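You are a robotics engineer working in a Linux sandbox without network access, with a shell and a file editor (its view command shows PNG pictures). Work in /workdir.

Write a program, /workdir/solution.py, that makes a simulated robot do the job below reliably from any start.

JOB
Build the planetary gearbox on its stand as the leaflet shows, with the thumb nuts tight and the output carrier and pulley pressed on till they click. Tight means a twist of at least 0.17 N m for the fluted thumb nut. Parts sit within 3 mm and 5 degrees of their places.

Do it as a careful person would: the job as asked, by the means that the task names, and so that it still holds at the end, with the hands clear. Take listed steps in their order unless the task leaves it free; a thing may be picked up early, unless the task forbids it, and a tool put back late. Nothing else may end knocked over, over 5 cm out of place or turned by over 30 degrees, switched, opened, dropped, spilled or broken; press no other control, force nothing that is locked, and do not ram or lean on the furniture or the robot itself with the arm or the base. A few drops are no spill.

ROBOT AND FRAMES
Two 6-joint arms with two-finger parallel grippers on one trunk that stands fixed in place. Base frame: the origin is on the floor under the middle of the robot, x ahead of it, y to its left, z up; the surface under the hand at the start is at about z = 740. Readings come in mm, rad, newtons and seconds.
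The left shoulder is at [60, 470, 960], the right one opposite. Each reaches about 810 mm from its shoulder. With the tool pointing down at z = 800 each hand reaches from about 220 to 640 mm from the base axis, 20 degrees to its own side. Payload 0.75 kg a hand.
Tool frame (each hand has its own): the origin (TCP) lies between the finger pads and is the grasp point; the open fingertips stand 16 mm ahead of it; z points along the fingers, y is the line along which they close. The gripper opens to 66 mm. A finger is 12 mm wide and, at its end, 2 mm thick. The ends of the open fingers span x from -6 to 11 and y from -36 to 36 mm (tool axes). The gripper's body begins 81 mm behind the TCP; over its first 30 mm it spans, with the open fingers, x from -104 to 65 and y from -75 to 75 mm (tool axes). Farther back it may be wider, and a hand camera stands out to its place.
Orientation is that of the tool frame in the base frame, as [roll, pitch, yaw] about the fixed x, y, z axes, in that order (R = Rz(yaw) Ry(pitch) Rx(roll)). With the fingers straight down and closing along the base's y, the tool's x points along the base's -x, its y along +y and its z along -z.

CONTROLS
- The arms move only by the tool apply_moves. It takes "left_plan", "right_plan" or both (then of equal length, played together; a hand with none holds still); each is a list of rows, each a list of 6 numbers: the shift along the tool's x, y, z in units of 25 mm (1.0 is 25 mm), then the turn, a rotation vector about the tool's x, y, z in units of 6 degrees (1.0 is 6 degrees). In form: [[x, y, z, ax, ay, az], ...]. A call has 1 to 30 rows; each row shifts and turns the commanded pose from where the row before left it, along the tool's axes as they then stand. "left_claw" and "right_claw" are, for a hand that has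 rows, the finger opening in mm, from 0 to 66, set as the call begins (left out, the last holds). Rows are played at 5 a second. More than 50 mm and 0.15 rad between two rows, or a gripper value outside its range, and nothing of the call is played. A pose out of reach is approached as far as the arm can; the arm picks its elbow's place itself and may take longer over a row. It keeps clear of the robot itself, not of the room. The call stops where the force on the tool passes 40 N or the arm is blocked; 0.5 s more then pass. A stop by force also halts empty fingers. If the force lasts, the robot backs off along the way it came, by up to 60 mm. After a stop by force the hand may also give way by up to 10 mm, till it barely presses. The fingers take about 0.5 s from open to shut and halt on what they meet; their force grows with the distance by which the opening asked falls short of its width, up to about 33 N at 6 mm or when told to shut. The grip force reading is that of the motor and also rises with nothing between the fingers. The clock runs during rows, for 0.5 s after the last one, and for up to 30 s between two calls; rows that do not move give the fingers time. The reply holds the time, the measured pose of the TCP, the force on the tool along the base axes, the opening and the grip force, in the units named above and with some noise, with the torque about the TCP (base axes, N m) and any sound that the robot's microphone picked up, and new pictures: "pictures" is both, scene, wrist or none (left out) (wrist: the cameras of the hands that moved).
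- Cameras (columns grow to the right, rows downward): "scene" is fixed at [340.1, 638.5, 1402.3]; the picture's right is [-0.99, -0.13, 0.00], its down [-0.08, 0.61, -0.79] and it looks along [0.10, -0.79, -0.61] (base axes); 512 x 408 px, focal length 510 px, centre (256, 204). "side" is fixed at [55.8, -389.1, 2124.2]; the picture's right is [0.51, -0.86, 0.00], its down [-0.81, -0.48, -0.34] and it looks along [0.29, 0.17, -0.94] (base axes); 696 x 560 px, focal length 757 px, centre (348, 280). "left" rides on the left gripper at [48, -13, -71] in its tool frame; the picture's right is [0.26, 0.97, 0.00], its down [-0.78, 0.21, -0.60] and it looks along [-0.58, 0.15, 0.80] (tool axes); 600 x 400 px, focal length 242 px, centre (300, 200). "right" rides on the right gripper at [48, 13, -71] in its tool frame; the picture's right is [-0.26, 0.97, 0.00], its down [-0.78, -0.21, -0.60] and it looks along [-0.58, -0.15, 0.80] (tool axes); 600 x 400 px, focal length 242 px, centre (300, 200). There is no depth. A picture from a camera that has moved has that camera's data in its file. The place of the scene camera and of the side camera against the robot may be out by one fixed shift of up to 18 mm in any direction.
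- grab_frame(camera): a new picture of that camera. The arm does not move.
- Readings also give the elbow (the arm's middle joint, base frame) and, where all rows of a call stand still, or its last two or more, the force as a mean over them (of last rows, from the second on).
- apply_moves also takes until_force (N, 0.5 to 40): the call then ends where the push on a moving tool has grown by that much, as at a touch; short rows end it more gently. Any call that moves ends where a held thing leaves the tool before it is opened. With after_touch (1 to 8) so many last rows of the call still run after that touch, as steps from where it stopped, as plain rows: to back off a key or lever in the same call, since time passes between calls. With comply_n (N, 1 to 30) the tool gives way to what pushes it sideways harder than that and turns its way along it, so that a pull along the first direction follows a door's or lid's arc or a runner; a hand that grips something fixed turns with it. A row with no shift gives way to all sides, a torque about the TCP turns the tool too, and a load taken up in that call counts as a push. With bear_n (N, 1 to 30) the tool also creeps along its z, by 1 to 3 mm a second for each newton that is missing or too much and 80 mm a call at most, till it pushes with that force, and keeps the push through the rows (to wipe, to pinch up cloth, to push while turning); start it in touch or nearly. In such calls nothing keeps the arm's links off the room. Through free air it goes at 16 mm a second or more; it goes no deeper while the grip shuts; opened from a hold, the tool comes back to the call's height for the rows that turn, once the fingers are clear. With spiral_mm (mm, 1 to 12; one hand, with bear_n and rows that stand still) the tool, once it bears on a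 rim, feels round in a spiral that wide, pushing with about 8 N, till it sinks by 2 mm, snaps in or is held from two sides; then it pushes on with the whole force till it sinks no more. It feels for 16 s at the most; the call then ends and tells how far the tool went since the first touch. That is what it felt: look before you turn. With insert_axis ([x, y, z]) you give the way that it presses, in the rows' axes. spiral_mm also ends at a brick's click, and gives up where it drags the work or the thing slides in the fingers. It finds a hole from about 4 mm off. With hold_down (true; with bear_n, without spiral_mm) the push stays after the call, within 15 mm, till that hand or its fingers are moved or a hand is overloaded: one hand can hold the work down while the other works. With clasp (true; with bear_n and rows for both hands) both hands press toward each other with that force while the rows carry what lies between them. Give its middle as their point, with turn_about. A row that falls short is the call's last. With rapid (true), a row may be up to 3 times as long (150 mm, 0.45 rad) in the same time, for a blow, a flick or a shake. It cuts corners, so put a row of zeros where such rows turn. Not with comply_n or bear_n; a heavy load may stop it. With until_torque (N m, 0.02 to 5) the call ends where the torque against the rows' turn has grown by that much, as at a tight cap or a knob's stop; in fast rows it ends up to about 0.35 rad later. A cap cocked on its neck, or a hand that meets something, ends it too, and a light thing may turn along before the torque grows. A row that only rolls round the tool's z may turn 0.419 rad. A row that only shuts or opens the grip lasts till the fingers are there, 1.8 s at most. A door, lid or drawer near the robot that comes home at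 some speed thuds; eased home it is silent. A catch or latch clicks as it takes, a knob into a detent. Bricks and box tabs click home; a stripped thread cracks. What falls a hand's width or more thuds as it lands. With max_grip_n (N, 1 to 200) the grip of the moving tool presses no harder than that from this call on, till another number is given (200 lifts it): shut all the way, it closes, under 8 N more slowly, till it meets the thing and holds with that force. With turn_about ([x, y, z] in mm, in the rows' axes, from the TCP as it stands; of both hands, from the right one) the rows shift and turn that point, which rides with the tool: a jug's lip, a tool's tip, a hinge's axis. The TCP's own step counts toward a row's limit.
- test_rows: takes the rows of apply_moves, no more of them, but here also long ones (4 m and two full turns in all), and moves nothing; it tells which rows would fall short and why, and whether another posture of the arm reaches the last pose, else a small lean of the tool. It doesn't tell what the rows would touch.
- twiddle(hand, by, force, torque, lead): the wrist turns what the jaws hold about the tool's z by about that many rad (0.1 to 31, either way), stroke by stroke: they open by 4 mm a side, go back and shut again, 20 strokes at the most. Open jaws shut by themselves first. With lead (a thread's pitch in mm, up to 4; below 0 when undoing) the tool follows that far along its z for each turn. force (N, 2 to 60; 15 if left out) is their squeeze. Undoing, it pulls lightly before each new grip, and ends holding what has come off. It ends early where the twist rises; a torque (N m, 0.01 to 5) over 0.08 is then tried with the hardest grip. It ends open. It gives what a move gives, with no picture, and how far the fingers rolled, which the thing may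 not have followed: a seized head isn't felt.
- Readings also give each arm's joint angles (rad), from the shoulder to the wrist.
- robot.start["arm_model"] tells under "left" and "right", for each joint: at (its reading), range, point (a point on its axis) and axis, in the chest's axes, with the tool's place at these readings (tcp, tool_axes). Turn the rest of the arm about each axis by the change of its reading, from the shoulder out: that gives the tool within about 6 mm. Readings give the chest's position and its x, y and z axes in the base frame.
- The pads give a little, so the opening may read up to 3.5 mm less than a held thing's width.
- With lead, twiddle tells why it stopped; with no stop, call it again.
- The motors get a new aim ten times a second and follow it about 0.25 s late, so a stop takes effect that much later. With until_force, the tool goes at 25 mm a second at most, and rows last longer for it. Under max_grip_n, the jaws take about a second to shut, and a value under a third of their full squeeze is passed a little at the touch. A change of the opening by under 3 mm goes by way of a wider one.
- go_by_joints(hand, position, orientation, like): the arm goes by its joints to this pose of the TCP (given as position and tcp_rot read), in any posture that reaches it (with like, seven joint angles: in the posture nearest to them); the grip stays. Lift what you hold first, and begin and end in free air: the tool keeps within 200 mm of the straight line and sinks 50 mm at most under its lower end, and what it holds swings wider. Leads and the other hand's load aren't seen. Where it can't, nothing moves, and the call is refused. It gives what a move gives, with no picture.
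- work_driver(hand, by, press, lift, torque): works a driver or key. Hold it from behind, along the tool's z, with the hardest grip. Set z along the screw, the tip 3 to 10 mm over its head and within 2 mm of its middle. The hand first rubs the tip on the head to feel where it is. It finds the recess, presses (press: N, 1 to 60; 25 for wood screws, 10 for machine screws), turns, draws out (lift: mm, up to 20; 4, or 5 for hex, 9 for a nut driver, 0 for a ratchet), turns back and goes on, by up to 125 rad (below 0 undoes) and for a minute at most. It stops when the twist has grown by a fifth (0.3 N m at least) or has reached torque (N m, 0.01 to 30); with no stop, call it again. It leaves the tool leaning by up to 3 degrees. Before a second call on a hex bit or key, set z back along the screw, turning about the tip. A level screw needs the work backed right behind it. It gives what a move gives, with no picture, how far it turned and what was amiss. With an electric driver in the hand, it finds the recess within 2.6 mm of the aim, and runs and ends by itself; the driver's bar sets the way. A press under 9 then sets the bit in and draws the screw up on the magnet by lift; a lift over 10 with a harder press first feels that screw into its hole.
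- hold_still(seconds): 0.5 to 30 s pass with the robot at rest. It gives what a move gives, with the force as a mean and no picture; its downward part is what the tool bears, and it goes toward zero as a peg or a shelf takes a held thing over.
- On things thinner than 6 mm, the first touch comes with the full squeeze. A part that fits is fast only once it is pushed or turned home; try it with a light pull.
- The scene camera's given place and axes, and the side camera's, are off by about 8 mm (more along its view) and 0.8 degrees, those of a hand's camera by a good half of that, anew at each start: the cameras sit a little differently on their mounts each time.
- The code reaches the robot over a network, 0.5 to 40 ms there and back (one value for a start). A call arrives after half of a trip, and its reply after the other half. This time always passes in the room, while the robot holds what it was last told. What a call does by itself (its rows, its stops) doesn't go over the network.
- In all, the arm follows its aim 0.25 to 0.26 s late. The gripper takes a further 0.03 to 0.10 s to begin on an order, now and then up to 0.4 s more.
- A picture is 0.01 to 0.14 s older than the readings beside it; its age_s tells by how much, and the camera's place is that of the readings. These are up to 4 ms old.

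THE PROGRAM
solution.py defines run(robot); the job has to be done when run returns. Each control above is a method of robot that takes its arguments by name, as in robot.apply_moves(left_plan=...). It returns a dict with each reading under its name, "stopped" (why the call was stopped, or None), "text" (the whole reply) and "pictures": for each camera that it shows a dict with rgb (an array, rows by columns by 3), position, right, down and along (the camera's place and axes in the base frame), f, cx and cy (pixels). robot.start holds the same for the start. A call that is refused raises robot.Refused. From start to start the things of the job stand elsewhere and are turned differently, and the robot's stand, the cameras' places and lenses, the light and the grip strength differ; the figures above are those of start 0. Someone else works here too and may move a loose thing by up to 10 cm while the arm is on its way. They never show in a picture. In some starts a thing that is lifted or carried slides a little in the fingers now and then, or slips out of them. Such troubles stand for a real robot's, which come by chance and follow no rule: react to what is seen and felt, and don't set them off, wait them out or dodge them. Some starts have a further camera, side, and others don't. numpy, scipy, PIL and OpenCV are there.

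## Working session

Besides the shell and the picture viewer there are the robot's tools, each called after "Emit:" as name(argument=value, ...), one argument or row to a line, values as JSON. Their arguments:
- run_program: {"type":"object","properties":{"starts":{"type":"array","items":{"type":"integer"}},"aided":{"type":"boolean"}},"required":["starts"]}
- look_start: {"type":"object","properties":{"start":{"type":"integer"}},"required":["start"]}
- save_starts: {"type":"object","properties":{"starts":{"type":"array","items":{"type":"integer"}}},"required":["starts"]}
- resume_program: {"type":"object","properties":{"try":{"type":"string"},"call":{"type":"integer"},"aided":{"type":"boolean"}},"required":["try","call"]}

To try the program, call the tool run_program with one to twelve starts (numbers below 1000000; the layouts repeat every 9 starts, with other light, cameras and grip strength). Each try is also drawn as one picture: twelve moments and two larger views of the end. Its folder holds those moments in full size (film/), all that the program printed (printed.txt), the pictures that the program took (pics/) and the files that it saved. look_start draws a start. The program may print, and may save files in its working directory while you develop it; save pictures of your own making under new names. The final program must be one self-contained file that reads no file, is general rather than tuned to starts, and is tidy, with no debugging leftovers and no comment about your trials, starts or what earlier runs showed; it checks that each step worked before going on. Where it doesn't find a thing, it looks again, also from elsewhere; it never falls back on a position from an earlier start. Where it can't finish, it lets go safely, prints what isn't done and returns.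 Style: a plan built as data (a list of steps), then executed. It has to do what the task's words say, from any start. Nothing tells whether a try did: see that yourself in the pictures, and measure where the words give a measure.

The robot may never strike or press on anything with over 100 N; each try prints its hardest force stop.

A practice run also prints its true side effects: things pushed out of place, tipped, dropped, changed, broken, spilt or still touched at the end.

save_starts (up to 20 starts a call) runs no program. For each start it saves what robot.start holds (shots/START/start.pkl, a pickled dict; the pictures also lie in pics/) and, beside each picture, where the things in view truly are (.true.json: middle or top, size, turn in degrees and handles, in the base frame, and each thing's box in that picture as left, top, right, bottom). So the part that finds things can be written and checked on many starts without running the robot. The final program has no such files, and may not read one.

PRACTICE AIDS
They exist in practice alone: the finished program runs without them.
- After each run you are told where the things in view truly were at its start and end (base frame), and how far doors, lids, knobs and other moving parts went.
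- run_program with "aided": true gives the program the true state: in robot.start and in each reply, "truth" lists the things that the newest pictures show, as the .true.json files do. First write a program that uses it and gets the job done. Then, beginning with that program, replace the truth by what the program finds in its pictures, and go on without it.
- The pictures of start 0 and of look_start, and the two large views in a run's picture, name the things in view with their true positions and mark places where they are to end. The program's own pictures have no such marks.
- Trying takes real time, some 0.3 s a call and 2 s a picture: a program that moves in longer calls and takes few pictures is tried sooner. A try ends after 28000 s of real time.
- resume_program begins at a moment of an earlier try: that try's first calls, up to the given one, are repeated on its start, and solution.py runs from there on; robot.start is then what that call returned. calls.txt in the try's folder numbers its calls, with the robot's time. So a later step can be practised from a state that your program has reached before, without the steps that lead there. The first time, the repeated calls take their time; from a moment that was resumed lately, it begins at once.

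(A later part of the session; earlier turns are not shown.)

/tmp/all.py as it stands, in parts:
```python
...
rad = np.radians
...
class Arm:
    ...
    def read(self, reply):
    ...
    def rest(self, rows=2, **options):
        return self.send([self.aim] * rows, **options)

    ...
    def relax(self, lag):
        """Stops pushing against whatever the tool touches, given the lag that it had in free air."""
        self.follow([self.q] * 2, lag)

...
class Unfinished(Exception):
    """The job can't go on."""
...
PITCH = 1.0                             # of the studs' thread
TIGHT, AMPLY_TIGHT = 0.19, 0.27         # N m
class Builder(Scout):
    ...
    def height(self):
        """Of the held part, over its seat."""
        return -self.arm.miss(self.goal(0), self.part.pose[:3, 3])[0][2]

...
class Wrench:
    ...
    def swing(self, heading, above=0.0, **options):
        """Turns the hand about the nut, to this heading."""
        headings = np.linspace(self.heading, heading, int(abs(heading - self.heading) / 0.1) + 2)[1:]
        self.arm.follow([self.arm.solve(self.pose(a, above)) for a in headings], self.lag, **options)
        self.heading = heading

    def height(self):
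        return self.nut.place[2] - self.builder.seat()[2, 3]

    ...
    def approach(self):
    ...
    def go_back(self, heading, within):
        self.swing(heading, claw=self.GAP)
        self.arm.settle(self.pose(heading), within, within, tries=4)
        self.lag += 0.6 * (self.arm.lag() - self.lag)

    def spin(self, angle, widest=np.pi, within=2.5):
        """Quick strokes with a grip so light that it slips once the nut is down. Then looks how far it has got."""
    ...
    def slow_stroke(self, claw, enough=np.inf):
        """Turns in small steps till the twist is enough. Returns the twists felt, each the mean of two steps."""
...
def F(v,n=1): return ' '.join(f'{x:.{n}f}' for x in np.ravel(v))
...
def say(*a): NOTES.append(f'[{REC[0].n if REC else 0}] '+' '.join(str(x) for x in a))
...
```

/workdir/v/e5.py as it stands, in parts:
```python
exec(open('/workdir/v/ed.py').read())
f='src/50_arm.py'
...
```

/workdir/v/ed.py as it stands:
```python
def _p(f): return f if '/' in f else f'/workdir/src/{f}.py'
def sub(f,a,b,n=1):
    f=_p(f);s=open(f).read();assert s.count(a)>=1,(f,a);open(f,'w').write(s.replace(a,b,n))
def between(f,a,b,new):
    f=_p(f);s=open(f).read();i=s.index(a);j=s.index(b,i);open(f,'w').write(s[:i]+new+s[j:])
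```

```bash
cd /workdir && cat src/90_builder.py
```

```text
# ---------------------------------------------------------------- building

SLID = variances(3, 3, 3, 0.15, 0.15, 0.15)
SWIVELLED = variances(0.5, 0.5, 0, 0, 0, 0.04)
LEFT_ALONE = variances(0.7, 0.7, 2.0, 0.015, 0.015, 0.06)
SNAP_ON = ("output", "pulley")
PITCH = 1.0                             # of the studs' thread
TIGHT, AMPLY_TIGHT = 0.19, 0.27         # N m


class Builder(Scout):
    """Carries out the steps of the plan. It works on one part at a time."""

    def __init__(self, robot):
        super().__init__(robot)
        self.kind, self.number, self.part, self.arm, self.turn = None, 0, None, self.arms[1], 0.0
        self.width, self.direct = 0.0, False    # of the part between the fingers, and whether it is held so as to be fitted
        self.free_lag = np.zeros(6)             # the arm's, when it last went down through free air

    # ---- where the part is to go

    @property
    def fitting(self):
        return FITTING[self.kind]

    def built(self, kind):
        return [thing for thing in self.map.all(kind) if thing.built_in]

    def seat(self):
        """The part's pose when it is home, going by the parts that are there. Gears are turned so as to mesh."""
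        ahead = yaw_of(self.stand.pose)

        def on(kind, yaw=0.0, radius=0.0, angle=0.0):
            x, y, _ = self.built(kind)[0].place + rot_z(ahead + angle) @ [radius, 0, 0]
            return upright(x, y, TABLE + self.fitting.seat, ahead + yaw + self.turn)

        def angle_of(kind, period):
            return wrap(yaw_of(self.built(kind)[0].pose) - ahead, period)

        if self.kind in ("motor", "ring", "bridge"):
            return on("stand")
        if self.kind == "nut":
            return on("stand", 0, STUD_CIRCLE, self.number * rad(120))
        if self.kind == "carrier":
            return on("motor")
        carrier, ring = angle_of("carrier", rad(90)), angle_of("ring", rad(10))
        if self.kind == "sun":
            return on("motor", 4 * carrier - 3 * ring)
        if self.kind == "planet":
            return on("carrier", rad(15) - 2 * carrier + 3 * ring, PIN_CIRCLE, carrier + self.number * rad(90))
        return on("carrier", carrier) if self.kind == "output" else on("output")

    def goal(self, height, aside=(0, 0), yaw=0.0):
        """The tool pose that holds the part so far over its seat."""
        there = shifted(self.seat() @ upright(0, 0, 0, yaw), [*aside, height])
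        return there @ inv(self.part.pose) @ inv(from_twist(self.map.jitter))

    def height(self):
        """Of the held part, over its seat."""
        return -self.arm.miss(self.goal(0), self.part.pose[:3, 3])[0][2]

    def ways(self):
        self.turn = 0.0
        return Ways(self.arms, self.kind, shifted(self.seat(), UP * self.fitting.clear), self.terrain(self.part))

    def choose_turn(self):
        """Of the turns that leave the part looking the same, takes the one that suits the hand best."""
        terrain, gaps = self.terrain(self.part), [self.width + RELEASE]
        period = self.part.shape.period * (self.kind != "nut") or rad(5)

        def merit(yaw):
            goal = self.goal(self.fitting.clear, yaw=yaw)
            score, _ = rating(self.arm, goal, gaps, terrain, 0.07)
            return (roundabout(score) if self.arm.bends_over(goal) else score) + (yaw == 0)

        score, yaw = max((merit(yaw), yaw) for yaw in np.arange(0, 2 * np.pi - 0.01, period))
        self.turn += yaw
        say("TURN", F(score), F(deg(stance(self.goal(0))[1:])))  # dev
        if score == -np.inf:
            raise Mishap("it can't be brought to its place as it is held")
        return yaw

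    # ---- taking and holding

    def holding(self):
        return self.part is not None and self.part.holder is not None and self.arm.gap > EMPTY

    def feel(self):
        if not self.holding():
            raise Mishap("it is not in the fingers")
        self.width = np.clip(self.width, self.arm.gap, self.arm.gap + 3.5)

    def glance(self):
        """Looks at the held part, which may have slid in the fingers, and at what is below. Tells if it was made out."""
        self.feel()
        self.map.shake(self.part, variances(0.3, 0.3, 0.3, 0.01, 0.01, 0.01))
        self.photograph(self.arm)
        slid = self.map.has_shifted(self.view, self.part, SLID)
        seen = self.part in self.study(self.view)
        self.arm.load = carry(self.part.pose, self.part.shape.hull)
        say(" held", seen, self.where(), truth(self.arm, self.part))  # dev
        return seen or slid

    def watch(self):
        if not self.glance():
            raise Mishap("it was not made out in the fingers")

    def take(self, fair):
        """Takes the part, unless it has fallen into its place. Where there is no fair way from where it lies
        to its seat, it is first set down otherwise."""
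        self.direct = False
        for _ in range(6):
            self.part = self.find(self.kind)
            ways, terrain, pose = self.ways(), self.terrain(), self.part.pose
            if self.at_home():
                return
            way = ways.best(pose, terrain) if tilt_of(pose) < rad(60) else NO_WAY
            if way.score > min(fair, ways.attainable - 2):
                break
            lifting = ways.best(pose, terrain, direct=False) if self.part.standing else NO_WAY
            if lifting.score < 3:
                lifting = max(lifting, Righting(self.arms, self.kind).best(pose, terrain), key=lambda way: way.score)
            say("POOR", F(way.score), F(lifting.score), F(ways.attainable))  # dev
            if lifting.score <= way.score + 2:
                break
            fair -= 2 * self.part.standing
            self.lift(lifting, terrain)
            self.put_down()
        else:
            raise Mishap("it could not be set upright")
        self.direct = True
        self.lift(way, terrain)

    def reach_for(self, way, terrain):
        """Brings the open fingers round the part, by sight. A part that stands may have been moved meanwhile."""
        arm, shape = self.arm, self.part.shape
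        grasp = lambda height=0: shifted(self.part.world @ way.hold, UP * height)
        tip, _, lean = stance(grasp())
        plain = self.part.standing and rad(15) < lean < rad(55)

        def make_sure():
            if self.part not in self.look(arm, scan=plain) and plain:
                raise Mishap("it was not where it had been seen")

        say("PICK", self.kind, arm.side, F(deg(stance(grasp())[1:])), "roll", F(deg(grasp()[2, 1])), way.width, way.gap, F(way.score))  # dev
        if plain:
            self.go(arm, overlooking(grasp(), shape.radius), claw=way.gap)
            make_sure()
        self.go(arm, at_cruise(grasp()), claw=None if plain else way.gap)
        above = max(shape.heights(self.part.world)[1] - tip[2], terrain.overlaps(grasp(), way.gap)[-1]) + 14
        for height in np.linspace(above, 3, int(above / 36) + 2)[:-1]:
            arm.line(grasp(height), step=25 if height == above else 8)
            make_sure()
            arm.settle(grasp(height), 2 if plain else 1, 8, tries=3)
        arm.line(grasp(3), step=8)
        make_sure()
        arm.settle(grasp(), 0.7, 0.8)

    def lift(self, way, terrain):
        if way.arm is None:
            self.letdowns.append(self.part.place)
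            raise Mishap("no hand can take it where it lies")
        arm, self.arm, self.width = way.arm, way.arm, way.width
        self.reach_for(way, terrain)
        in_hand, point = inv(arm.tool()) @ self.part.world, carry(way.hold, TIP)
        arm.rest(claw=0)
        if arm.gap < EMPTY or abs(arm.gap + 1 - way.width) > 6:
            say("GAP", arm.gap)  # dev
            arm.rest(claw=way.gap)
            self.lose(self.part)
            raise Mishap("the fingers did not close on it")
        line = in_hand[:3, :3] @ way.line
        in_hand = turned_about(carry(in_hand, point), turn_between(line, np.array([0, 1, 0]))) @ in_hand
        if self.part.standing:
            self.chart_bare(self.part)
        self.map.put(self.part, shifted(in_hand, [0, -carry(in_hand, point)[1], 0]), variances(1, 1, 1, 0.04, 0.04, 0.06), arm)
        arm.load = carry(self.part.pose, self.part.shape.hull)
        arm.line(shifted(arm.tool(), UP * 30), step=10)
        self.watch()
        arm.rise()

    def choose_place(self):
        """How to set the held part on the table: as near to upright as can be, and so that it can be taken well."""
        ways, righting, hold, options = self.ways(), Righting(self.arms, self.kind), inv(self.part.pose), []
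        for (cost, setting), spot, yaw in product(righting.settings(hold, self.width), self.free_spots(self.part, ways.terrain),
                                                  rad(np.arange(0, 360, 15))):
            pose = upright(*spot, 0, yaw) @ setting
            score, _ = rating(self.arm, pose @ hold, [self.width + RELEASE], ways.terrain, askew=np.pi)
            score = roundabout(score) if self.arm.bends_over(pose @ hold) else score
            options.append((min(score, 7) - 2 * cost - norm(spot - self.part.place[:2]) / 150, pose))
        best, place, tried = -np.inf, None, []
        for score, pose in sorted(options, key=lambda option: -option[0]):
            if score <= best or len(tried) > 70:
                break
            rest = self.part.shape.rested(pose)
            stands = tilt_of(rest) < rad(5)
            if all(norm(to_twist(inv(rest) @ other) / np.repeat([40, 0.2 if stands else 0.5], 3)) > 1 for other in tried):
                tried.append(rest)
                score += np.clip((ways.best(rest, ways.terrain).score - 9) if stands else
                                 (righting.best(rest, ways.terrain).score - 7), -15, 0)
                if score > best:
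                    best, place = score, pose
        if place is None:
            raise Unfinished(f"there is no room to set the {self.kind} down")
        say("PUT DOWN", F(best), F(place[:2, 3]), "tilt", F(deg([tilt_of(place), tilt_of(self.part.shape.rested(place))])), F(deg(stance(place @ hold)[1:])), len(tried))  # dev
        return place

    def put_down(self):
        """Sets the part on a free spot of the table. How it comes to rest there remains to be seen."""
        arm, shape = self.arm, self.part.shape
        for _ in range(3):
            held = self.part.pose
            there = self.choose_place() @ inv(held)
            self.go(arm, at_cruise(there))
            self.glance()
            if norm(to_twist(inv(held) @ self.part.pose)[3:]) < rad(7):
                break
        goal = lambda height: shifted(there, UP * (TABLE + height - shape.heights(there @ self.part.pose)[0]))
        arm.line(goal(30))
        self.glance()
        arm.line(goal(7), step=8)
        self.free_lag = arm.lag()
        for _ in range(10):
            clear = shape.heights(self.part.world)[0] - TABLE
            if clear < -2 or arm.push() > 4:
                break
            self.steer(goal(0), 0.5, 2, free=clear > 2)
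        self.release()
        self.lose(self.part, shape.rested(self.part.world))
        arm.line(arm.tool() @ BACKED_OUT, step=8)
        arm.rise()

    def release(self):
        self.arm.relax(self.free_lag)
        self.arm.unload()
        self.arm.rest(claw=self.width + RELEASE)

    # ---- bringing the part home

    def hover(self):
        """Brings the held part to just over its guide."""
        entry = self.fitting.entry - self.fitting.seat
        self.choose_turn()
        for _ in range(3):
            self.go(self.arm, at_cruise(self.goal(entry)))
            self.watch()
            if not self.choose_turn():
                break
        for above, step in ((68 if self.kind == "motor" else 14, 25), (7, 8)):
            self.arm.line(self.goal(entry + above), step)
            self.watch()
        self.arm.settle(self.goal(entry + 4), 0.6, 2, self.part.pose[:3, 3], tries=5)
        self.watch()

    def lower(self):
        """Lowers the part in small steps. Where it comes to rest too early, it feels round for its way in."""
        entry, floor = self.fitting.entry - self.fitting.seat, self.fitting.let_go
        lowest, stuck, self.free_lag = np.inf, 0, self.arm.lag()
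        for _ in range(120):
            height, push = self.height(), self.arm.push()
            near_enough = 3.2 if stuck > 4 else 1.8 if push > 3.5 else 0.5
            if height < floor + min(near_enough, self.fitting.leeway) or self.clicked():
                return
            if height < lowest - 1:
                lowest, stuck = height, 0
            elif push > 2.5:
                stuck += 1
                if stuck > 40:
                    break
                if stuck % 8 == 3:
                    self.watch()
            radius = min(0.35 * np.sqrt(max(stuck - 3, 0)), 2)
            aside = radius * np.array([np.cos(2.4 * stuck), np.sin(2.4 * stuck)])
            yaw = rad(2) * radius * np.sin(0.9 * stuck) * (self.part.shape.turns > 0)
            down = min(2 if height > entry - 3 else 3, height - floor + 0.3, 0.8 * (4.2 - push))
            self.steer(self.goal(0, aside, yaw), 0.7 if stuck or height > entry - 1 else 0.4, max(down, -1), height > entry + 1)
            if stuck or self.arm.push() > 2.5: say(self.where(), "stuck" * (stuck > 0))  # dev
        raise Mishap("it would not go in")

    def steer(self, goal, gain, down, free=False):
        """One step down, and some of the way toward the goal's place and turn."""
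        point = self.part.pose[:3, 3]
        shift, turn = self.arm.miss(goal, point)
        self.arm.nudge(np.r_[gain * shift[:2], -down], gain * turn, point)
        if free and abs(self.arm.push()) < 2.5:
            self.free_lag = self.arm.lag()
        if not self.clicked():
            self.feel()

    def clicked(self):
        return self.kind in SNAP_ON and self.arm.heard("snap", "click")

    def press(self):
        """Presses the part on till it clicks."""
        for _ in range(30):
            if self.clicked():
                return
            if self.arm.push() > 25:
                break
            self.steer(self.goal(0), 0.5, 2)
            say("press", self.where())  # dev
        raise Mishap("it did not click")

    def square_up(self):
        """Turns the carrier, by the part in hand, till its pins stand on the stand's axes."""
        self.arm.relax(self.free_lag)
        for _ in range(4):
            self.map.shake(self.part, SWIVELLED)
            if self.part not in self.look(self.arm):
                return
            turn = wrap(yaw_of(self.stand.pose) - yaw_of(self.part.world), rad(90))
            say("SQUARE", F(deg(turn)))  # dev
            if abs(turn) < rad(1.2):
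                return
            axis = levelled(self.part.world)
            motion = axis @ upright(0, 0, 0, turn) @ inv(axis)
            self.arm.settle(motion @ self.arm.tool(), 0.3, 2, tries=2)
            for kind, spin in (("carrier", 0), ("planet", -3), ("sun", 3)):
                for thing in self.built(kind):
                    thing.pose = motion @ thing.pose @ upright(0, 0, 0, spin * turn)

    def tamp(self):
        """Pushes a part home with the fingertips, astride the shaft, in case it has stuck askew."""
        tip = stance(self.arm.tool())[0]
        over_it = shifted(self.arm.tool(), UP * (self.seat()[2, 3] + 21 - tip[2]))
        self.arm.line(shifted(over_it, 6 * UP), step=8)
        self.arm.settle(over_it, 1.5, 3)
        self.arm.rest(claw=16)
        for _ in range(18):
            if self.arm.push() > 7:
                break
            shift, turn = self.arm.miss(over_it)
            self.arm.nudge(np.r_[0.5 * shift[:2], -2], 0.5 * turn)
        say("tamped", F(self.arm.push()), F(stance(self.arm.tool())[0][2] - self.seat()[2, 3]))  # dev
        self.arm.relax(self.free_lag)

    def let_go(self):
        """Lets the part go, and looks at it from close by and from farther off. Tells whether it is where it should be."""
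        self.release()
        self.map.put(self.part, self.resting_place(), LEFT_ALONE)
        self.stir()
        if self.kind == "bearing":
            self.tamp()
        left_at = self.arm.tool()
        self.arm.line(shifted(left_at, UP * 25), step=8)
        self.photograph(self.arm)
        self.map.has_shifted(self.view, self.part, SLID)
        seen = self.part in self.study(self.view)
        say("near", self.kind, seen, self.where())  # dev
        self.arm.rise()
        self.arm.travel(overlooking(shifted(left_at, rot_z(stance(left_at)[1]) @ [-30, 0, 0]), 25))
        seen |= self.part in self.look(self.arm)
        say("PLACED", self.kind, seen, self.where(), truth(self.arm, self.part))  # dev
        return seen and self.in_place()

    def resting_place(self):
        """Where the part comes to rest when it is let go on its guide."""
        return shifted(self.seat(), UP * self.fitting.let_go * (self.kind == "nut"))

    def in_place(self):
        off = self.part.place - self.resting_place()[:3, 3]
        return norm(off[:2]) < 2.5 and -self.fitting.let_go - 3 < off[2] < 2.8 and tilt_of(self.part.pose) < rad(5)

    def at_home(self):
        """Whether a part that was let fall needs nothing more."""
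        shape = self.part.shape
        askew = shape.turns and self.kind != "nut" and abs(wrap(yaw_of(self.part.pose) - yaw_of(self.seat()), shape.period))
        return self.in_place() and askew < rad(2) + 1 / shape.radius and (self.kind not in SNAP_ON or self.clicked())

    def recover(self, regrip):
        """Gets the hand back to cruising height, and the map to say what is known of the part."""
        if self.holding():
            self.arm.rise()
            if regrip:
                self.put_down()
            return
        self.arm.unload()
        if self.part.holder is not None: say("LOST at", F(self.part.place))  # dev
        if not self.part.standing:
            self.lose(self.part, self.resting_place())
        elif self.part in self.map.things:
            self.forget(self.part)
        self.arm.rise()
        self.arm.rest(claw=OPEN)
        self.look(self.arm, scan=True)

    def bring_home(self):
        self.arm.sounds.clear()
        self.hover()
        self.lower()
        if self.kind in SNAP_ON:
            self.press()
        if self.kind in ("carrier", "output"):
            self.square_up()
        if not self.let_go() and not self.clicked():
            raise Mishap("it did not stay where it was put")

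    # ---- the actions of the plan

    def fit(self, kind, number=0):
        """Takes a part and sets it on its seat. A part that snaps on is pressed till it clicks."""
        self.kind, self.number, failures = kind, number, 0
        for attempt in range(12):
            try:
                if attempt:
                    self.recover(regrip=failures > 1 or not self.direct)
                if not self.holding():
                    failures = 0
                    self.take(fair=5.5 - attempt / 2)
                    mark(self, f"{kind}{number}_picked")  # dev
                if self.part.holder is not None:
                    self.bring_home()
                break
            except Mishap as mishap:
                reason, failures = mishap, failures + 1
                say("MISHAP", mishap); mark(self, f"{kind}{number}_mishap{attempt}")  # dev
        else:
            raise Unfinished(f"the {kind} could not be fitted ({reason})")
        self.part.built_in = True

    def tighten(self, kind, number):
        """Screws down the nut that stands on this stud. If it comes off, it is put on again."""
        self.kind, self.number, self.turn = kind, number, 0.0
        for attempt in range(4):
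            if attempt:
                self.lose(self.part, self.resting_place())
                self.fit(kind, number)
            self.part = min(self.built(kind), key=lambda nut: norm(nut.place - self.seat()[:3, 3]))
            wrench = Wrench(self)
            self.arm = wrench.arm
            try:
                return wrench.screw_down()
            except Mishap as mishap:
                reason = mishap
                say("MISHAP", mishap); mark(self, f"{kind}{number}_off{attempt}")  # dev
            finally:
                self.arm.line(shifted(self.arm.tool(), UP * 25), step=8)
                self.arm.rise()
        raise Unfinished(f"a nut could not be screwed down ({reason})")

    def inspect(self):
        """A last look at whether the outer parts are all still in their places."""
        unseen = {thing for kind in ("ring", "bridge", "nut", "pulley") for thing in self.built(kind)}
        for aside in ((-70, -60), (-120, -10), (-30, -90)):
            pose = self.over(self.arms[1], self.stand.place[:2] + aside)
            if unseen and pose is not None:
                self.go(self.arms[1], pose, claw=OPEN)
                unseen -= self.look(self.arms[1])
        if unseen:
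            raise Unfinished("these were not seen in their places: " + ", ".join(thing.kind for thing in unseen))

    def withdraw(self):
        """Sets down whatever is still in the fingers, and takes both hands away."""
        if self.holding():
            with suppress(Mishap, Unfinished):
                self.recover(regrip=True)
        self.arm.unload()
        self.arm.rise()
        for arm in self.arms:
            arm.travel(self.over(arm, PARKING[arm.side]))


class Wrench:
    """Turns a nut by strokes about its upright axis: grip, turn, open, go back."""
    PINCH, GAP, LIGHT_GRIP = 6.0, 30.0, 20.0

    def __init__(self, builder):
        self.builder, self.nut, self.lag = builder, builder.part, np.zeros(6)
        swing = choose_swing(builder.arms, builder.seat()[:3, 3] + UP * self.PINCH, self.GAP, builder.terrain(self.nut))
        if swing is None:
            raise Unfinished("no hand can turn a nut")
        self.arm, self.lean, self.first, self.last = swing
        self.heading = self.middle = (self.first + self.last) / 2
        say("SWING", self.arm.side, F(deg(swing[1:])))  # dev

    def pose(self, heading, above=0.0):
        return leaning(self.nut.place + UP * (self.PINCH + above), heading, self.lean)

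    def swing(self, heading, above=0.0, **options):
        """Turns the hand about the nut, to this heading."""
        headings = np.linspace(self.heading, heading, int(abs(heading - self.heading) / 0.1) + 2)[1:]
        self.arm.follow([self.arm.solve(self.pose(a, above)) for a in headings], self.lag, **options)
        self.heading = heading

    def height(self):
        return self.nut.place[2] - self.builder.seat()[2, 3]

    def look(self):
        if not any(self.nut in self.builder.look(self.arm) for _ in range(2)):
            raise Mishap("it has come off its stud")

    def approach(self):
        self.builder.go(self.arm, at_cruise(self.pose(self.middle)), claw=self.GAP + 6)
        self.builder.look(self.arm)
        self.arm.line(self.pose(self.middle, 24), step=10)
        self.builder.look(self.arm)
        self.arm.settle(self.pose(self.middle, 24), 2, 8, tries=3)
        self.arm.line(self.pose(self.middle, 3), step=10)
        self.look()
        self.arm.settle(self.pose(self.middle), 1, 1)
        self.lag = self.arm.lag()

    def go_back(self, heading, within):
        self.swing(heading, claw=self.GAP)
        self.arm.settle(self.pose(heading), within, within, tries=4)
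        self.lag += 0.6 * (self.arm.lag() - self.lag)

    def spin(self, angle, widest=np.pi, within=2.5):
        """Quick strokes with a grip so light that it slips once the nut is down. Then looks how far it has got."""
        stroke = min(self.first - self.last, widest)
        for _ in range(int(angle / stroke) + 1):
            self.go_back(self.middle + stroke / 2, within)
            self.swing(self.middle - stroke / 2, -np.clip(self.height() - 3, 0.5, 1.5), claw=self.LIGHT_GRIP)
            if self.height() > 3.5 and self.arm.miss(self.pose(self.heading))[0][2] < -1.2:
                self.arm.settle(self.pose(self.heading), 1, 1, tries=3)
        self.arm.rest(claw=self.GAP)
        self.builder.map.shake(self.nut, variances(0.1, 0.1, 0.2 + PITCH * angle / (2 * np.pi), 0, 0, 0.4))
        self.nut.pose = shifted(self.nut.pose, -UP * np.clip(self.height(), 0, PITCH * angle / (2 * np.pi)) / 2)
        self.look()
        say("spun", F(self.height(), 2), truth(self.arm, self.nut))  # dev

    def slow_stroke(self, claw, enough=np.inf):
        """Turns in small steps till the twist is enough. Returns the twists felt, each the mean of two steps."""
        self.go_back(self.first, within=1.0)
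        self.arm.rest(claw=claw)
        felt, stroke = [], min(self.first - self.last, rad(45))
        for heading in np.linspace(self.first, self.first - stroke, int(stroke / rad(2.5)) + 2)[1:]:
            self.swing(heading)
            felt.append(self.arm.twist(self.nut.place))
            if len(felt) > 1 and np.mean(felt[-2:]) > enough:
                break
        self.arm.relax(self.lag)
        self.arm.rest(claw=self.GAP)
        say("slow", claw, F(felt, 2))  # dev
        return np.convolve(felt, [0.5, 0.5], "valid")

    def screw_down(self):
        """Starts the nut with short, exact strokes, runs it down and makes it tight."""
        self.approach()
        self.spin(rad(100), widest=rad(24), within=1.0)
        for _ in range(10):
            before = self.height()
            if before < 0.6:
                break
            self.spin(2 * np.pi * min(before - 0.3, 1.5) / PITCH)
            if self.height() > before - 0.1 and self.height() < 2:
                break
        friction = np.median(self.slow_stroke(self.GAP))
        best, stalls = 0.0, 0
        for _ in range(14):
            twist = self.slow_stroke(0, friction + AMPLY_TIGHT).max() - friction
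            best, stalls = max(best, twist), stalls + (twist > 0.12)
            if best > AMPLY_TIGHT or stalls >= 4 and best > TIGHT + 0.02:
                break
            if not stalls:
                self.spin(rad(90))
        say("TIGHT", F(best, 2), F(self.height(), 2))  # dev
        if best < TIGHT or self.height() > 2.5:
            raise Unfinished(f"a nut stands {self.height():.1f} mm high, with a twist of {best:.2f} N m")


# ---------------------------------------------------------------- the plan

PLAN = [("survey",),
        ("fit", "motor"),
        ("fit", "ring"),
        ("fit", "carrier"),
        ("fit", "sun"),
        *(("fit", "planet", pin) for pin in (0, 1, 3, 2)),
        ("fit", "output"),
        ("fit", "bridge"),
        *((action, "nut", stud) for stud in range(3) for action in ("fit", "tighten")),
        ("fit", "bearing"),
        ("fit", "collar"),
        ("fit", "pulley"),
        ("inspect",)]


def run(robot):
    builder, to_do = Builder(robot), list(PLAN)
    try:
        while to_do:
            action, *details = to_do[0]
            getattr(builder, action)(*details)
            to_do.pop(0)
        print("The gearbox is built.")
    except Exception as reason:
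        print(f"Stopped: {reason}. Not done:", "; ".join(" ".join(map(str, step)) for step in to_do))
    with suppress(Mishap, robot.Refused):
        builder.withdraw()
```

```bash
cd /workdir && cat src/60_map.py; cat v/tight.py
```

```text
# ---------------------------------------------------------------- the map: one Kalman filter over both arms and all things

SHAPES = make_shapes()
PICTURE_NOISE = variances(0.3, 0.3, 0.3, 0.0015, 0.0015, 0.0015)
NEW_FOUND = variances(60, 60, 0.05, 0.001, 0.001, 0.5)
GOOD_SHARE = 0.62                       # of a camera's usual share


def fit_noise(view, shape, T):
    """How far a fit may be out for all its edges. Bright parts look a little larger, and so nearer, than they are."""
    depth = np.r_[carry(inv(T), view.pose[:3, 3]) * 0.3 / shape.radius, 0, 0, 0]
    return variances(0.08, 0.08, 0.15, 0.003, 0.003, 0.002) + np.outer(depth, depth)


class Thing:
    def __init__(self, kind, pose, slot):
        self.kind, self.shape, self.slot = kind, SHAPES[kind], slot
        self.pose = pose                # in the world, or in the tool frame of its holder
        self.holder, self.built_in = None, kind == "stand"

    @property
    def world(self):
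        return self.pose if self.holder is None else self.holder.tool() @ self.pose

    @property
    def loose(self):
        return self.holder is None and not self.built_in

    @property
    def place(self):
        return self.world[:3, 3]

    @property
    def standing(self):
        """Whether it stands on the table, the right way up."""
        return self.holder is None and tilt_of(self.pose) < rad(5) and abs(self.place[2] - TABLE) < 3


class Map:
    def __init__(self, arms):
        size = len(Arm.SPREAD)
        self.arms, self.things, self.jitter = arms, [], np.zeros(6)
        self.slots = {arm.side: slice(6 + k * size, 6 + (k + 1) * size) for k, arm in enumerate(arms)}
        self.cov = variances(*np.ones(6), *np.tile(Arm.SPREAD, len(arms)))

    def all(self, kind):
        return [thing for thing in self.things if thing.kind == kind]

    def add(self, kind, pose, cov):
        size = len(self.cov)
        self.cov = np.pad(self.cov, (0, 6))
        self.things.append(Thing(kind, pose, slice(size, size + 6)))
        self.loosen(self.things[-1].slot, cov)
        return self.things[-1]

    def loosen(self, slot, cov):
        self.cov[slot], self.cov[:, slot] = 0, 0
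        self.cov[slot, slot] = cov

    def put(self, thing, pose, cov, holder=None):
        thing.pose, thing.holder = pose, holder
        self.loosen(thing.slot, cov)

    def doubt_everything(self):
        """Keeps the estimates as first guesses only, so that pictures can be weighed anew."""
        for slot in self.slots.values():
            self.loosen(slot, variances(*Arm.SPREAD))
        for thing in self.things:
            self.loosen(thing.slot, NEW_FOUND)

    def shake(self, thing, cov):
        self.cov[thing.slot, thing.slot] += cov

    def camera(self, view, errors=None):
        return view.arm.tool(view.q, errors) @ from_twist(self.jitter) @ view.arm.eye(errors)

    def begin(self, view):
        """Turns to a new picture."""
        self.jitter = np.zeros(6)
        self.loosen(slice(0, 6), PICTURE_NOISE)
        view.pose, errors = self.camera(view), view.arm.errors
        view.slopes = np.zeros((6, self.slots[self.arms[-1].side].stop))
        view.slopes[:, :6] = adjoint(inv(view.arm.eye()))
        view.slopes[:, self.slots[view.arm.side]] = np.stack(
            [to_twist(inv(view.pose) @ self.camera(view, errors + d)) for d in 1e-5 * np.eye(len(errors))], 1) / 1e-5

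    def pose_in(self, view, thing):
        return view.pose @ inv(view.arm.eye()) @ thing.pose if thing.holder is view.arm else thing.world

    def in_the_way(self, view, T, shape, but=None):
        """The things that may hide some of a shape at T."""
        eye, found = view.pose[:3, 3], []
        ray = T[:3, 3] - eye
        for other in self.things:
            pose = self.pose_in(view, other)
            middle = carry(pose, [0, 0, other.shape.top / 2]) - eye
            nearest = ray * np.clip(middle @ ray / (ray @ ray), 0, 1)
            if other is not but and norm(middle - nearest) < shape.radius + other.shape.radius + other.shape.top / 2:
                found.append((other.shape, pose))
        return found

    def in_view(self, view, thing):
        local = carry(inv(view.pose) @ self.pose_in(view, thing), [0, 0, thing.shape.top / 2])
        return 20 < local[2] < 330 and view.inside(view.pixels(local), -0.5 * view.f * thing.shape.radius / local[2])

    def doubt(self, view, T):
        """How unsure the camera's pose is, as a covariance of motions in the frame T."""
        H = adjoint(inv(T) @ view.pose) @ view.slopes
        return H @ self.cov[:H.shape[1], :H.shape[1]] @ H.T

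    def has_shifted(self, view, thing, wide):
        """Whether the thing fits the picture better at some way from where it was. If so, it is put there."""
        self.begin(view)
        T = self.pose_in(view, thing)
        cov = self.cov[thing.slot, thing.slot] + fit_noise(view, thing.shape, T)
        others = self.in_the_way(view, T, thing.shape, thing)
        stayed = match(view, thing.shape, T, cov, others, farthest=3)
        if stayed is not None and stayed.share > 0.9 * view.arm.usual_share and stayed.surprise < 3:
            return False
        spread = np.sqrt(np.diag(wide))
        guesses = yaw_guesses(thing.shape, 2 * spread[5]) + [way * spread * np.eye(6)[k] for k in (3, 4) for way in (-1.3, 1.3)]
        if thing.holder is not None and (stayed is None or stayed.share < GOOD_SHARE * view.arm.usual_share):
            swings = [turned_about(TIP, rot_y(angle)) for angle in rad(np.arange(-90, 91, 10))]
            guesses += [to_twist(inv(thing.pose) @ swing @ thing.pose) for swing in swings]
        moved = match(view, thing.shape, T, wide, others, guesses)
        say("shifted?", stayed and F([stayed.share, stayed.surprise], 2), moved and F(moved.share, 2) + " " + F(moved.twist[:3]) + " " + F(deg(moved.twist[3:])))  # dev
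        to_beat = 0 if stayed is None else stayed.share * (1.2 if stayed.surprise < 3 else 1)
        if moved is None or moved.share < max(GOOD_SHARE * view.arm.usual_share, to_beat):
            return False
        self.put(thing, thing.pose @ from_twist(moved.twist), wide / 9, thing.holder)
        return True

    def sight(self, view, thing, near=False):
        """Looks for the thing where it is expected, and learns from it. Returns the Fit, with .good set."""
        T = self.pose_in(view, thing)
        H = np.zeros((6, len(self.cov)))
        H[:, :view.slopes.shape[1]] = -adjoint(inv(T) @ view.pose) @ view.slopes
        if thing.holder is view.arm:
            H[:, :self.slots[view.arm.side].stop - 6] = 0
        H[:, thing.slot] = np.eye(6)
        S = H @ self.cov @ H.T + fit_noise(view, thing.shape, T)
        guesses = yaw_guesses(thing.shape, 0 if near else 2 * np.sqrt(S[5, 5]))
        fit = match(view, thing.shape, T, S, self.in_the_way(view, T, thing.shape, thing), guesses, 4 if near else 45)
        if fit is None:
            return None
        fit.good = fit.share > GOOD_SHARE * view.arm.usual_share and fit.count > 20 and fit.surprise < 6
        if fit.good:
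            view.arm.usual_share += 0.03 * (fit.share - view.arm.usual_share)
            gain = self.cov @ H.T @ np.linalg.inv(S)
            self.cov = self.cov - gain @ (S - np.linalg.inv(np.linalg.inv(S) + fit.information)) @ gain.T
            self.cov = (self.cov + self.cov.T) / 2
            change = gain @ fit.twist
            self.jitter = self.jitter + change[:6]
            for arm in self.arms:
                arm.errors = arm.errors + change[self.slots[arm.side]]
            for other in self.things:
                other.pose = other.pose @ from_twist(change[other.slot])
            view.pose = self.camera(view)
        return fit
import glob,sys,numpy as np
for d in sorted(glob.glob(f'runs/{sys.argv[1]}*')):
    n=0
    for l in open(d+'/notes.txt'):
        w=l.split()
        if len(w)<2: continue
        if w[1]=='SWING': sw=w[2][0]+' '+' '.join(f'{float(x):.0f}' for x in w[3:]);S=[]
        if w[1]=='slow': S.append(np.array(w[3:],float))
        if w[1]=='TIGHT':
            fr=np.median(S[0]);st=[s-fr for s in S[1:] if np.convolve(s,[.5,.5],'valid').max()-fr>.12]
            if len(sys.argv)<3 or str(n) in sys.argv[2]: print(d[-3:],n,sw,f'fr {fr:.2f} sd {np.std(np.diff(S[0]))/1.41:.3f} best {w[2]} |',' '.join(f'{len(s)}:{s[-4:].mean():.2f}' for s in st))
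            n+=1
```

```bash
cd /workdir && ls runs | tail -20 && python3 v/tight.py 039 | head -40; grep -n "def twist" -A14 src/50_arm.py; grep -n "def relax" -A14 src/50_arm.py
```

```text
038_start44
038_start45
038_start46
038_start47
038_start48
038_start49
039_start100
039_start101
039_start102
039_start103
039_start104
039_start105
039_start106
039_start107
039_start108
039_start109
039_start110
039_start111
040_start100
041_start100
100 0 r 50 74 56 fr 0.11 sd 0.011 best 0.23 | 8:0.20 8:0.18 8:0.15 8:0.14
100 1 l 46 7 -38 fr 0.05 sd 0.024 best 0.30 | 2:0.31
100 2 r 42 105 42 fr 0.11 sd 0.023 best 0.28 | 19:0.19 8:0.26
101 0 r 50 71 56 fr 0.09 sd 0.029 best 0.29 | 5:0.24
101 1 l 50 6 -39 fr 0.09 sd 0.017 best 0.28 | 19:-0.02 4:0.23
101 2 r 42 102 42 fr 0.09 sd 0.025 best 0.31 | 19:0.15 4:0.25
102 0 r 50 70 55 fr 0.08 sd 0.021 best 0.25 | 7:0.21 7:0.19 7:0.17 7:0.15
102 1 l 50 9 -36 fr 0.09 sd 0.024 best 0.28 | 4:0.24
102 2 r 46 104 41 fr 0.11 sd 0.024 best 0.27 | 19:0.14 3:0.25
103 0 r 50 73 55 fr 0.09 sd 0.009 best 0.28 | 8:0.27
103 1 l 50 5 -38 fr 0.06 sd 0.018 best 0.29 | 2:0.29
103 2 r 42 104 42 fr 0.10 sd 0.024 best 0.27 | 8:0.23
104 0 r 50 69 56 fr 0.11 sd 0.027 best 0.33 | 6:0.20 6:0.22 2:0.31
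104 1 l 46 8 -38 fr 0.06 sd 0.027 best 0.36 | 4:0.29
104 2 r 46 103 42 fr 0.12 sd 0.027 best 0.28 | 6:0.26
105 0 r 50 71 55 fr 0.11 sd 0.028 best 0.30 | 2:0.29
105 1 l 50 6 -39 fr 0.10 sd 0.021 best 0.27 | 3:0.23
105 2 r 46 104 42 fr 0.11 sd 0.021 best 0.28 | 12:0.26
106 0 r 50 70 54 fr 0.08 sd 0.018 best 0.33 | 2:0.32
106 1 l 50 7 -39 fr 0.11 sd 0.020 best 0.31 | 2:0.31
106 2 r 46 104 41 fr 0.11 sd 0.023 best 0.27 | 7:0.26
107 0 r 50 75 55 fr 0.09 sd 0.048 best 0.30 | 2:0.29
107 1 l 50 8 -38 fr 0.08 sd 0.051 best 0.34 | 19:0.02 19:0.00 19:0.18 2:0.33
107 2 r 42 106 43 fr 0.09 sd 0.015 best 0.29 | 13:0.27
108 0 r 50 99 57 fr 0.12 sd 0.021 best 0.28 | 10:0.27
108 1 r 42 37 -28 fr 0.06 sd 0.019 best 0.31 | 10:0.28
108 2 r 38 117 42 fr 0.11 sd 0.035 best 0.28 | 8:0.25
109 0 r 50 74 56 fr 0.10 sd 0.014 best 0.27 | 8:0.19 4:0.28
109 1 l 46 7 -38 fr 0.07 sd 0.021 best 0.30 | 3:0.27
109 2 r 42 105 42 fr 0.11 sd 0.027 best 0.32 | 4:0.30
110 0 r 50 71 56 fr 0.10 sd 0.015 best 0.28 | 7:0.13 7:0.23
110 1 l 50 6 -39 fr 0.09 sd 0.022 best 0.30 | 6:0.27
110 2 r 42 102 42 fr 0.10 sd 0.029 best 0.28 | 3:0.26
111 0 r 50 71 57 fr 0.08 sd 0.008 best 0.27 | 6:0.15 6:0.16 6:0.17 2:0.27
111 1 l 50 9 -38 fr 0.10 sd 0.037 best 0.30 | 2:0.28
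111 2 r 46 103 42 fr 0.10 sd 0.020 best 0.29 | 7:0.24
141:    def twist(self, point):
142-        """The torque that the tool bears about the upright through a point."""
143-        return self.torque[2] + np.cross(self.tool()[:3, 3] - point, self.force)[2] / 1000
144-
145-    def heard(self, *words):
146-        return any(word in sound for word in words for sound in self.sounds)
147-
148-    def note_aim(self, aim):
149-        self.play = np.clip(self.play + (aim - self.aim) / PLAY, -1, 1)
150-        self.aim = aim
151-
152-    def send(self, aims, claw=None, **options):
153-        """Plays these joint aims as rows, after the fingers have moved. Returns whether all of them were played."""
154-        rows, last = [self.aim] * (claw is not None), self.aim
155-        for aim in np.clip(aims, LOWEST - 0.13, HIGHEST + 0.1):
204:    def relax(self, lag):
205-        """Stops pushing against whatever the tool touches, given the lag that it had in free air."""
206-        self.follow([self.q] * 2, lag)
207-
208-    def line(self, goal, step=25.0, **options):
209-        start = self.tool()
210-        turn, shift = to_twist(inv(start) @ goal)[3:], goal[:3, 3] - start[:3, 3]
211-        count = int(max(norm(shift) / step, norm(turn) / 0.1)) + 1
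212-        path = [self.q]
213-        for t in np.linspace(0, 1, count + 1)[1:]:
214-            path.append(self.solve(shifted(start @ from_twist(np.r_[0, 0, 0, turn * t]), shift * t), path[-1]))
215-        return self.follow(path[1:], **options)
216-
217-    def too_low(self, T):
218-        """By how much the gripper at T, or its load, is too low to pass over everything on the table."""
```

```bash
cd /workdir && cp -r src src_039 && cat > /tmp/e.py <<'EOF'
exec(open('/workdir/v/ed.py').read())
sub('90_builder','TIGHT, AMPLY_TIGHT = 0.19, 0.27         # N m','STALLED, TIGHT, AMPLY_TIGHT = 0.12, 0.17, 0.25      # N m')
sub('90_builder','''        self.heading = self.middle = (self.first + self.last) / 2
''','''        self.heading = self.middle = (self.first + self.last) / 2
        stroke = min(self.first - self.last, rad(45))
        self.steps = np.linspace(self.first, self.first - stroke, int(stroke / rad(2.5)) + 2)[1:]
        self.friction = np.zeros(len(self.steps))       # the arm's own, at the steps of a slow stroke
''')
between('90_builder','    def slow_stroke(','\n\n# ---------------------------------------------------------------- the plan','''    def slow_stroke(self, claw, enough=np.inf):
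        """Turns in small steps till the twist is enough. Returns the twists felt."""
        self.go_back(self.first, within=1.0)
        self.arm.rest(claw=claw)
        felt = []
        for heading, friction in zip(self.steps, self.friction):
            self.swing(heading)
            felt.append(self.arm.twist(self.nut.place) - friction)
            if len(felt) > 1 and np.mean(felt[-2:]) > enough:
                break
        self.arm.relax(self.lag)
        self.arm.rest(claw=self.GAP)
        say("slow", claw, F(felt, 2))  # dev
        return felt

    def run_down(self):
        """Starts the nut with short, exact strokes, and spins it till it sinks no more."""
        self.spin(rad(100), widest=rad(24), within=1.0)
        for _ in range(10):
            before = self.height()
            if before < 0.6:
                break
            self.spin(2 * np.pi * min(before - 0.3, 1.5) / PITCH)
            if before - 0.1 < self.height() < 2:
                break

    def make_tight(self):
        """Firm strokes, till the twist is ample or the fingers only slip. Returns the twist that two strokes reached."""
        self.friction = np.polyval(np.polyfit(self.steps, self.slow_stroke(self.GAP), 1), self.steps)
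        peaks = [0.0]
        for _ in range(18):
            peaks.append(np.convolve(self.slow_stroke(0, AMPLY_TIGHT), [0.5, 0.5], "valid").max())
            twist, stalls = sorted(peaks)[-2], sum(peak > STALLED for peak in peaks)
            if twist > AMPLY_TIGHT or stalls >= 6 and twist > TIGHT + 0.04:
                break
            if peaks[-1] <= STALLED:
                self.spin(rad(90))
        say("TIGHT", F(twist, 2), F(self.height(), 2), "peaks", F(peaks[1:], 2))  # dev
        return twist

    def screw_down(self):
        self.approach()
        self.run_down()
        twist = self.make_tight()
        if twist < TIGHT or self.height() > 2.5:
            raise Unfinished(f"a nut stands {self.height():.1f} mm high, with a twist of {twist:.2f} N m")
''')
sub('60_map','(1.2 if stayed.surprise < 3 else 1)','(1.2 if stayed.surprise < 3 else 0.95)')
EOF
python3 /tmp/e.py && diff <(cat src_039/*) <(cat src/*) | head -120; cat build.py; cat x/m.py
```

```text
1033c1033
<         to_beat = 0 if stayed is None else stayed.share * (1.2 if stayed.surprise < 3 else 1)
---
>         to_beat = 0 if stayed is None else stayed.share * (1.2 if stayed.surprise < 3 else 0.95)
1881c1881
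< TIGHT, AMPLY_TIGHT = 0.19, 0.27         # N m
---
> STALLED, TIGHT, AMPLY_TIGHT = 0.12, 0.17, 0.25      # N m
2346a2347,2349
>         stroke = min(self.first - self.last, rad(45))
>         self.steps = np.linspace(self.first, self.first - stroke, int(stroke / rad(2.5)) + 2)[1:]
>         self.friction = np.zeros(len(self.steps))       # the arm's own, at the steps of a slow stroke
2396c2399
<         """Turns in small steps till the twist is enough. Returns the twists felt, each the mean of two steps."""
---
>         """Turns in small steps till the twist is enough. Returns the twists felt."""
2399,2400c2402,2403
<         felt, stroke = [], min(self.first - self.last, rad(45))
<         for heading in np.linspace(self.first, self.first - stroke, int(stroke / rad(2.5)) + 2)[1:]:
---
>         felt = []
>         for heading, friction in zip(self.steps, self.friction):
2402c2405
<             felt.append(self.arm.twist(self.nut.place))
---
>             felt.append(self.arm.twist(self.nut.place) - friction)
2408c2411
<         return np.convolve(felt, [0.5, 0.5], "valid")
---
>         return felt
2410,2412c2413,2414
<     def screw_down(self):
<         """Starts the nut with short, exact strokes, runs it down and makes it tight."""
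<         self.approach()
---
>     def run_down(self):
>         """Starts the nut with short, exact strokes, and spins it till it sinks no more."""
2419c2421
<             if self.height() > before - 0.1 and self.height() < 2:
---
>             if before - 0.1 < self.height() < 2:
2421,2426c2423,2431
<         friction = np.median(self.slow_stroke(self.GAP))
<         best, stalls = 0.0, 0
<         for _ in range(14):
<             twist = self.slow_stroke(0, friction + AMPLY_TIGHT).max() - friction
<             best, stalls = max(best, twist), stalls + (twist > 0.12)
<             if best > AMPLY_TIGHT or stalls >= 4 and best > TIGHT + 0.02:
---
> 
>     def make_tight(self):
>         """Firm strokes, till the twist is ample or the fingers only slip. Returns the twist that two strokes reached."""
>         self.friction = np.polyval(np.polyfit(self.steps, self.slow_stroke(self.GAP), 1), self.steps)
>         peaks = [0.0]
>         for _ in range(18):
>             peaks.append(np.convolve(self.slow_stroke(0, AMPLY_TIGHT), [0.5, 0.5], "valid").max())
>             twist, stalls = sorted(peaks)[-2], sum(peak > STALLED for peak in peaks)
>             if twist > AMPLY_TIGHT or stalls >= 6 and twist > TIGHT + 0.04:
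2428c2433
<             if not stalls:
---
>             if peaks[-1] <= STALLED:
2430,2432c2435,2443
<         say("TIGHT", F(best, 2), F(self.height(), 2))  # dev
<         if best < TIGHT or self.height() > 2.5:
<             raise Unfinished(f"a nut stands {self.height():.1f} mm high, with a twist of {best:.2f} N m")
---
>         say("TIGHT", F(twist, 2), F(self.height(), 2), "peaks", F(peaks[1:], 2))  # dev
>         return twist
> 
>     def screw_down(self):
>         self.approach()
>         self.run_down()
>         twist = self.make_tight()
>         if twist < TIGHT or self.height() > 2.5:
>             raise Unfinished(f"a nut stands {self.height():.1f} mm high, with a twist of {twist:.2f} N m")
import sys,glob,base64,pickle,re
src=''.join(open(f).read() for f in sorted(glob.glob('/workdir/src/*.py')))
if sys.argv[1:]==['final']:
    open('/workdir/solution.py','w').write(''.join(l for l in src.splitlines(True) if not l.rstrip().endswith('# dev')));sys.exit()
state=None;src+='\n\n'+open('/workdir/x/dev_head.py').read()
for f in sys.argv[1:]:
    if f.endswith('.pkl'): state=base64.b64encode(open(f,'rb').read()).decode();print('resume at call',pickle.load(open(f,'rb'))['n'])
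    else: src+='\n\n'+open(f).read()
open('/workdir/solution.py','w').write(src+f'\nSTATE={state!r}\n')
def main(job): steps(job)
```

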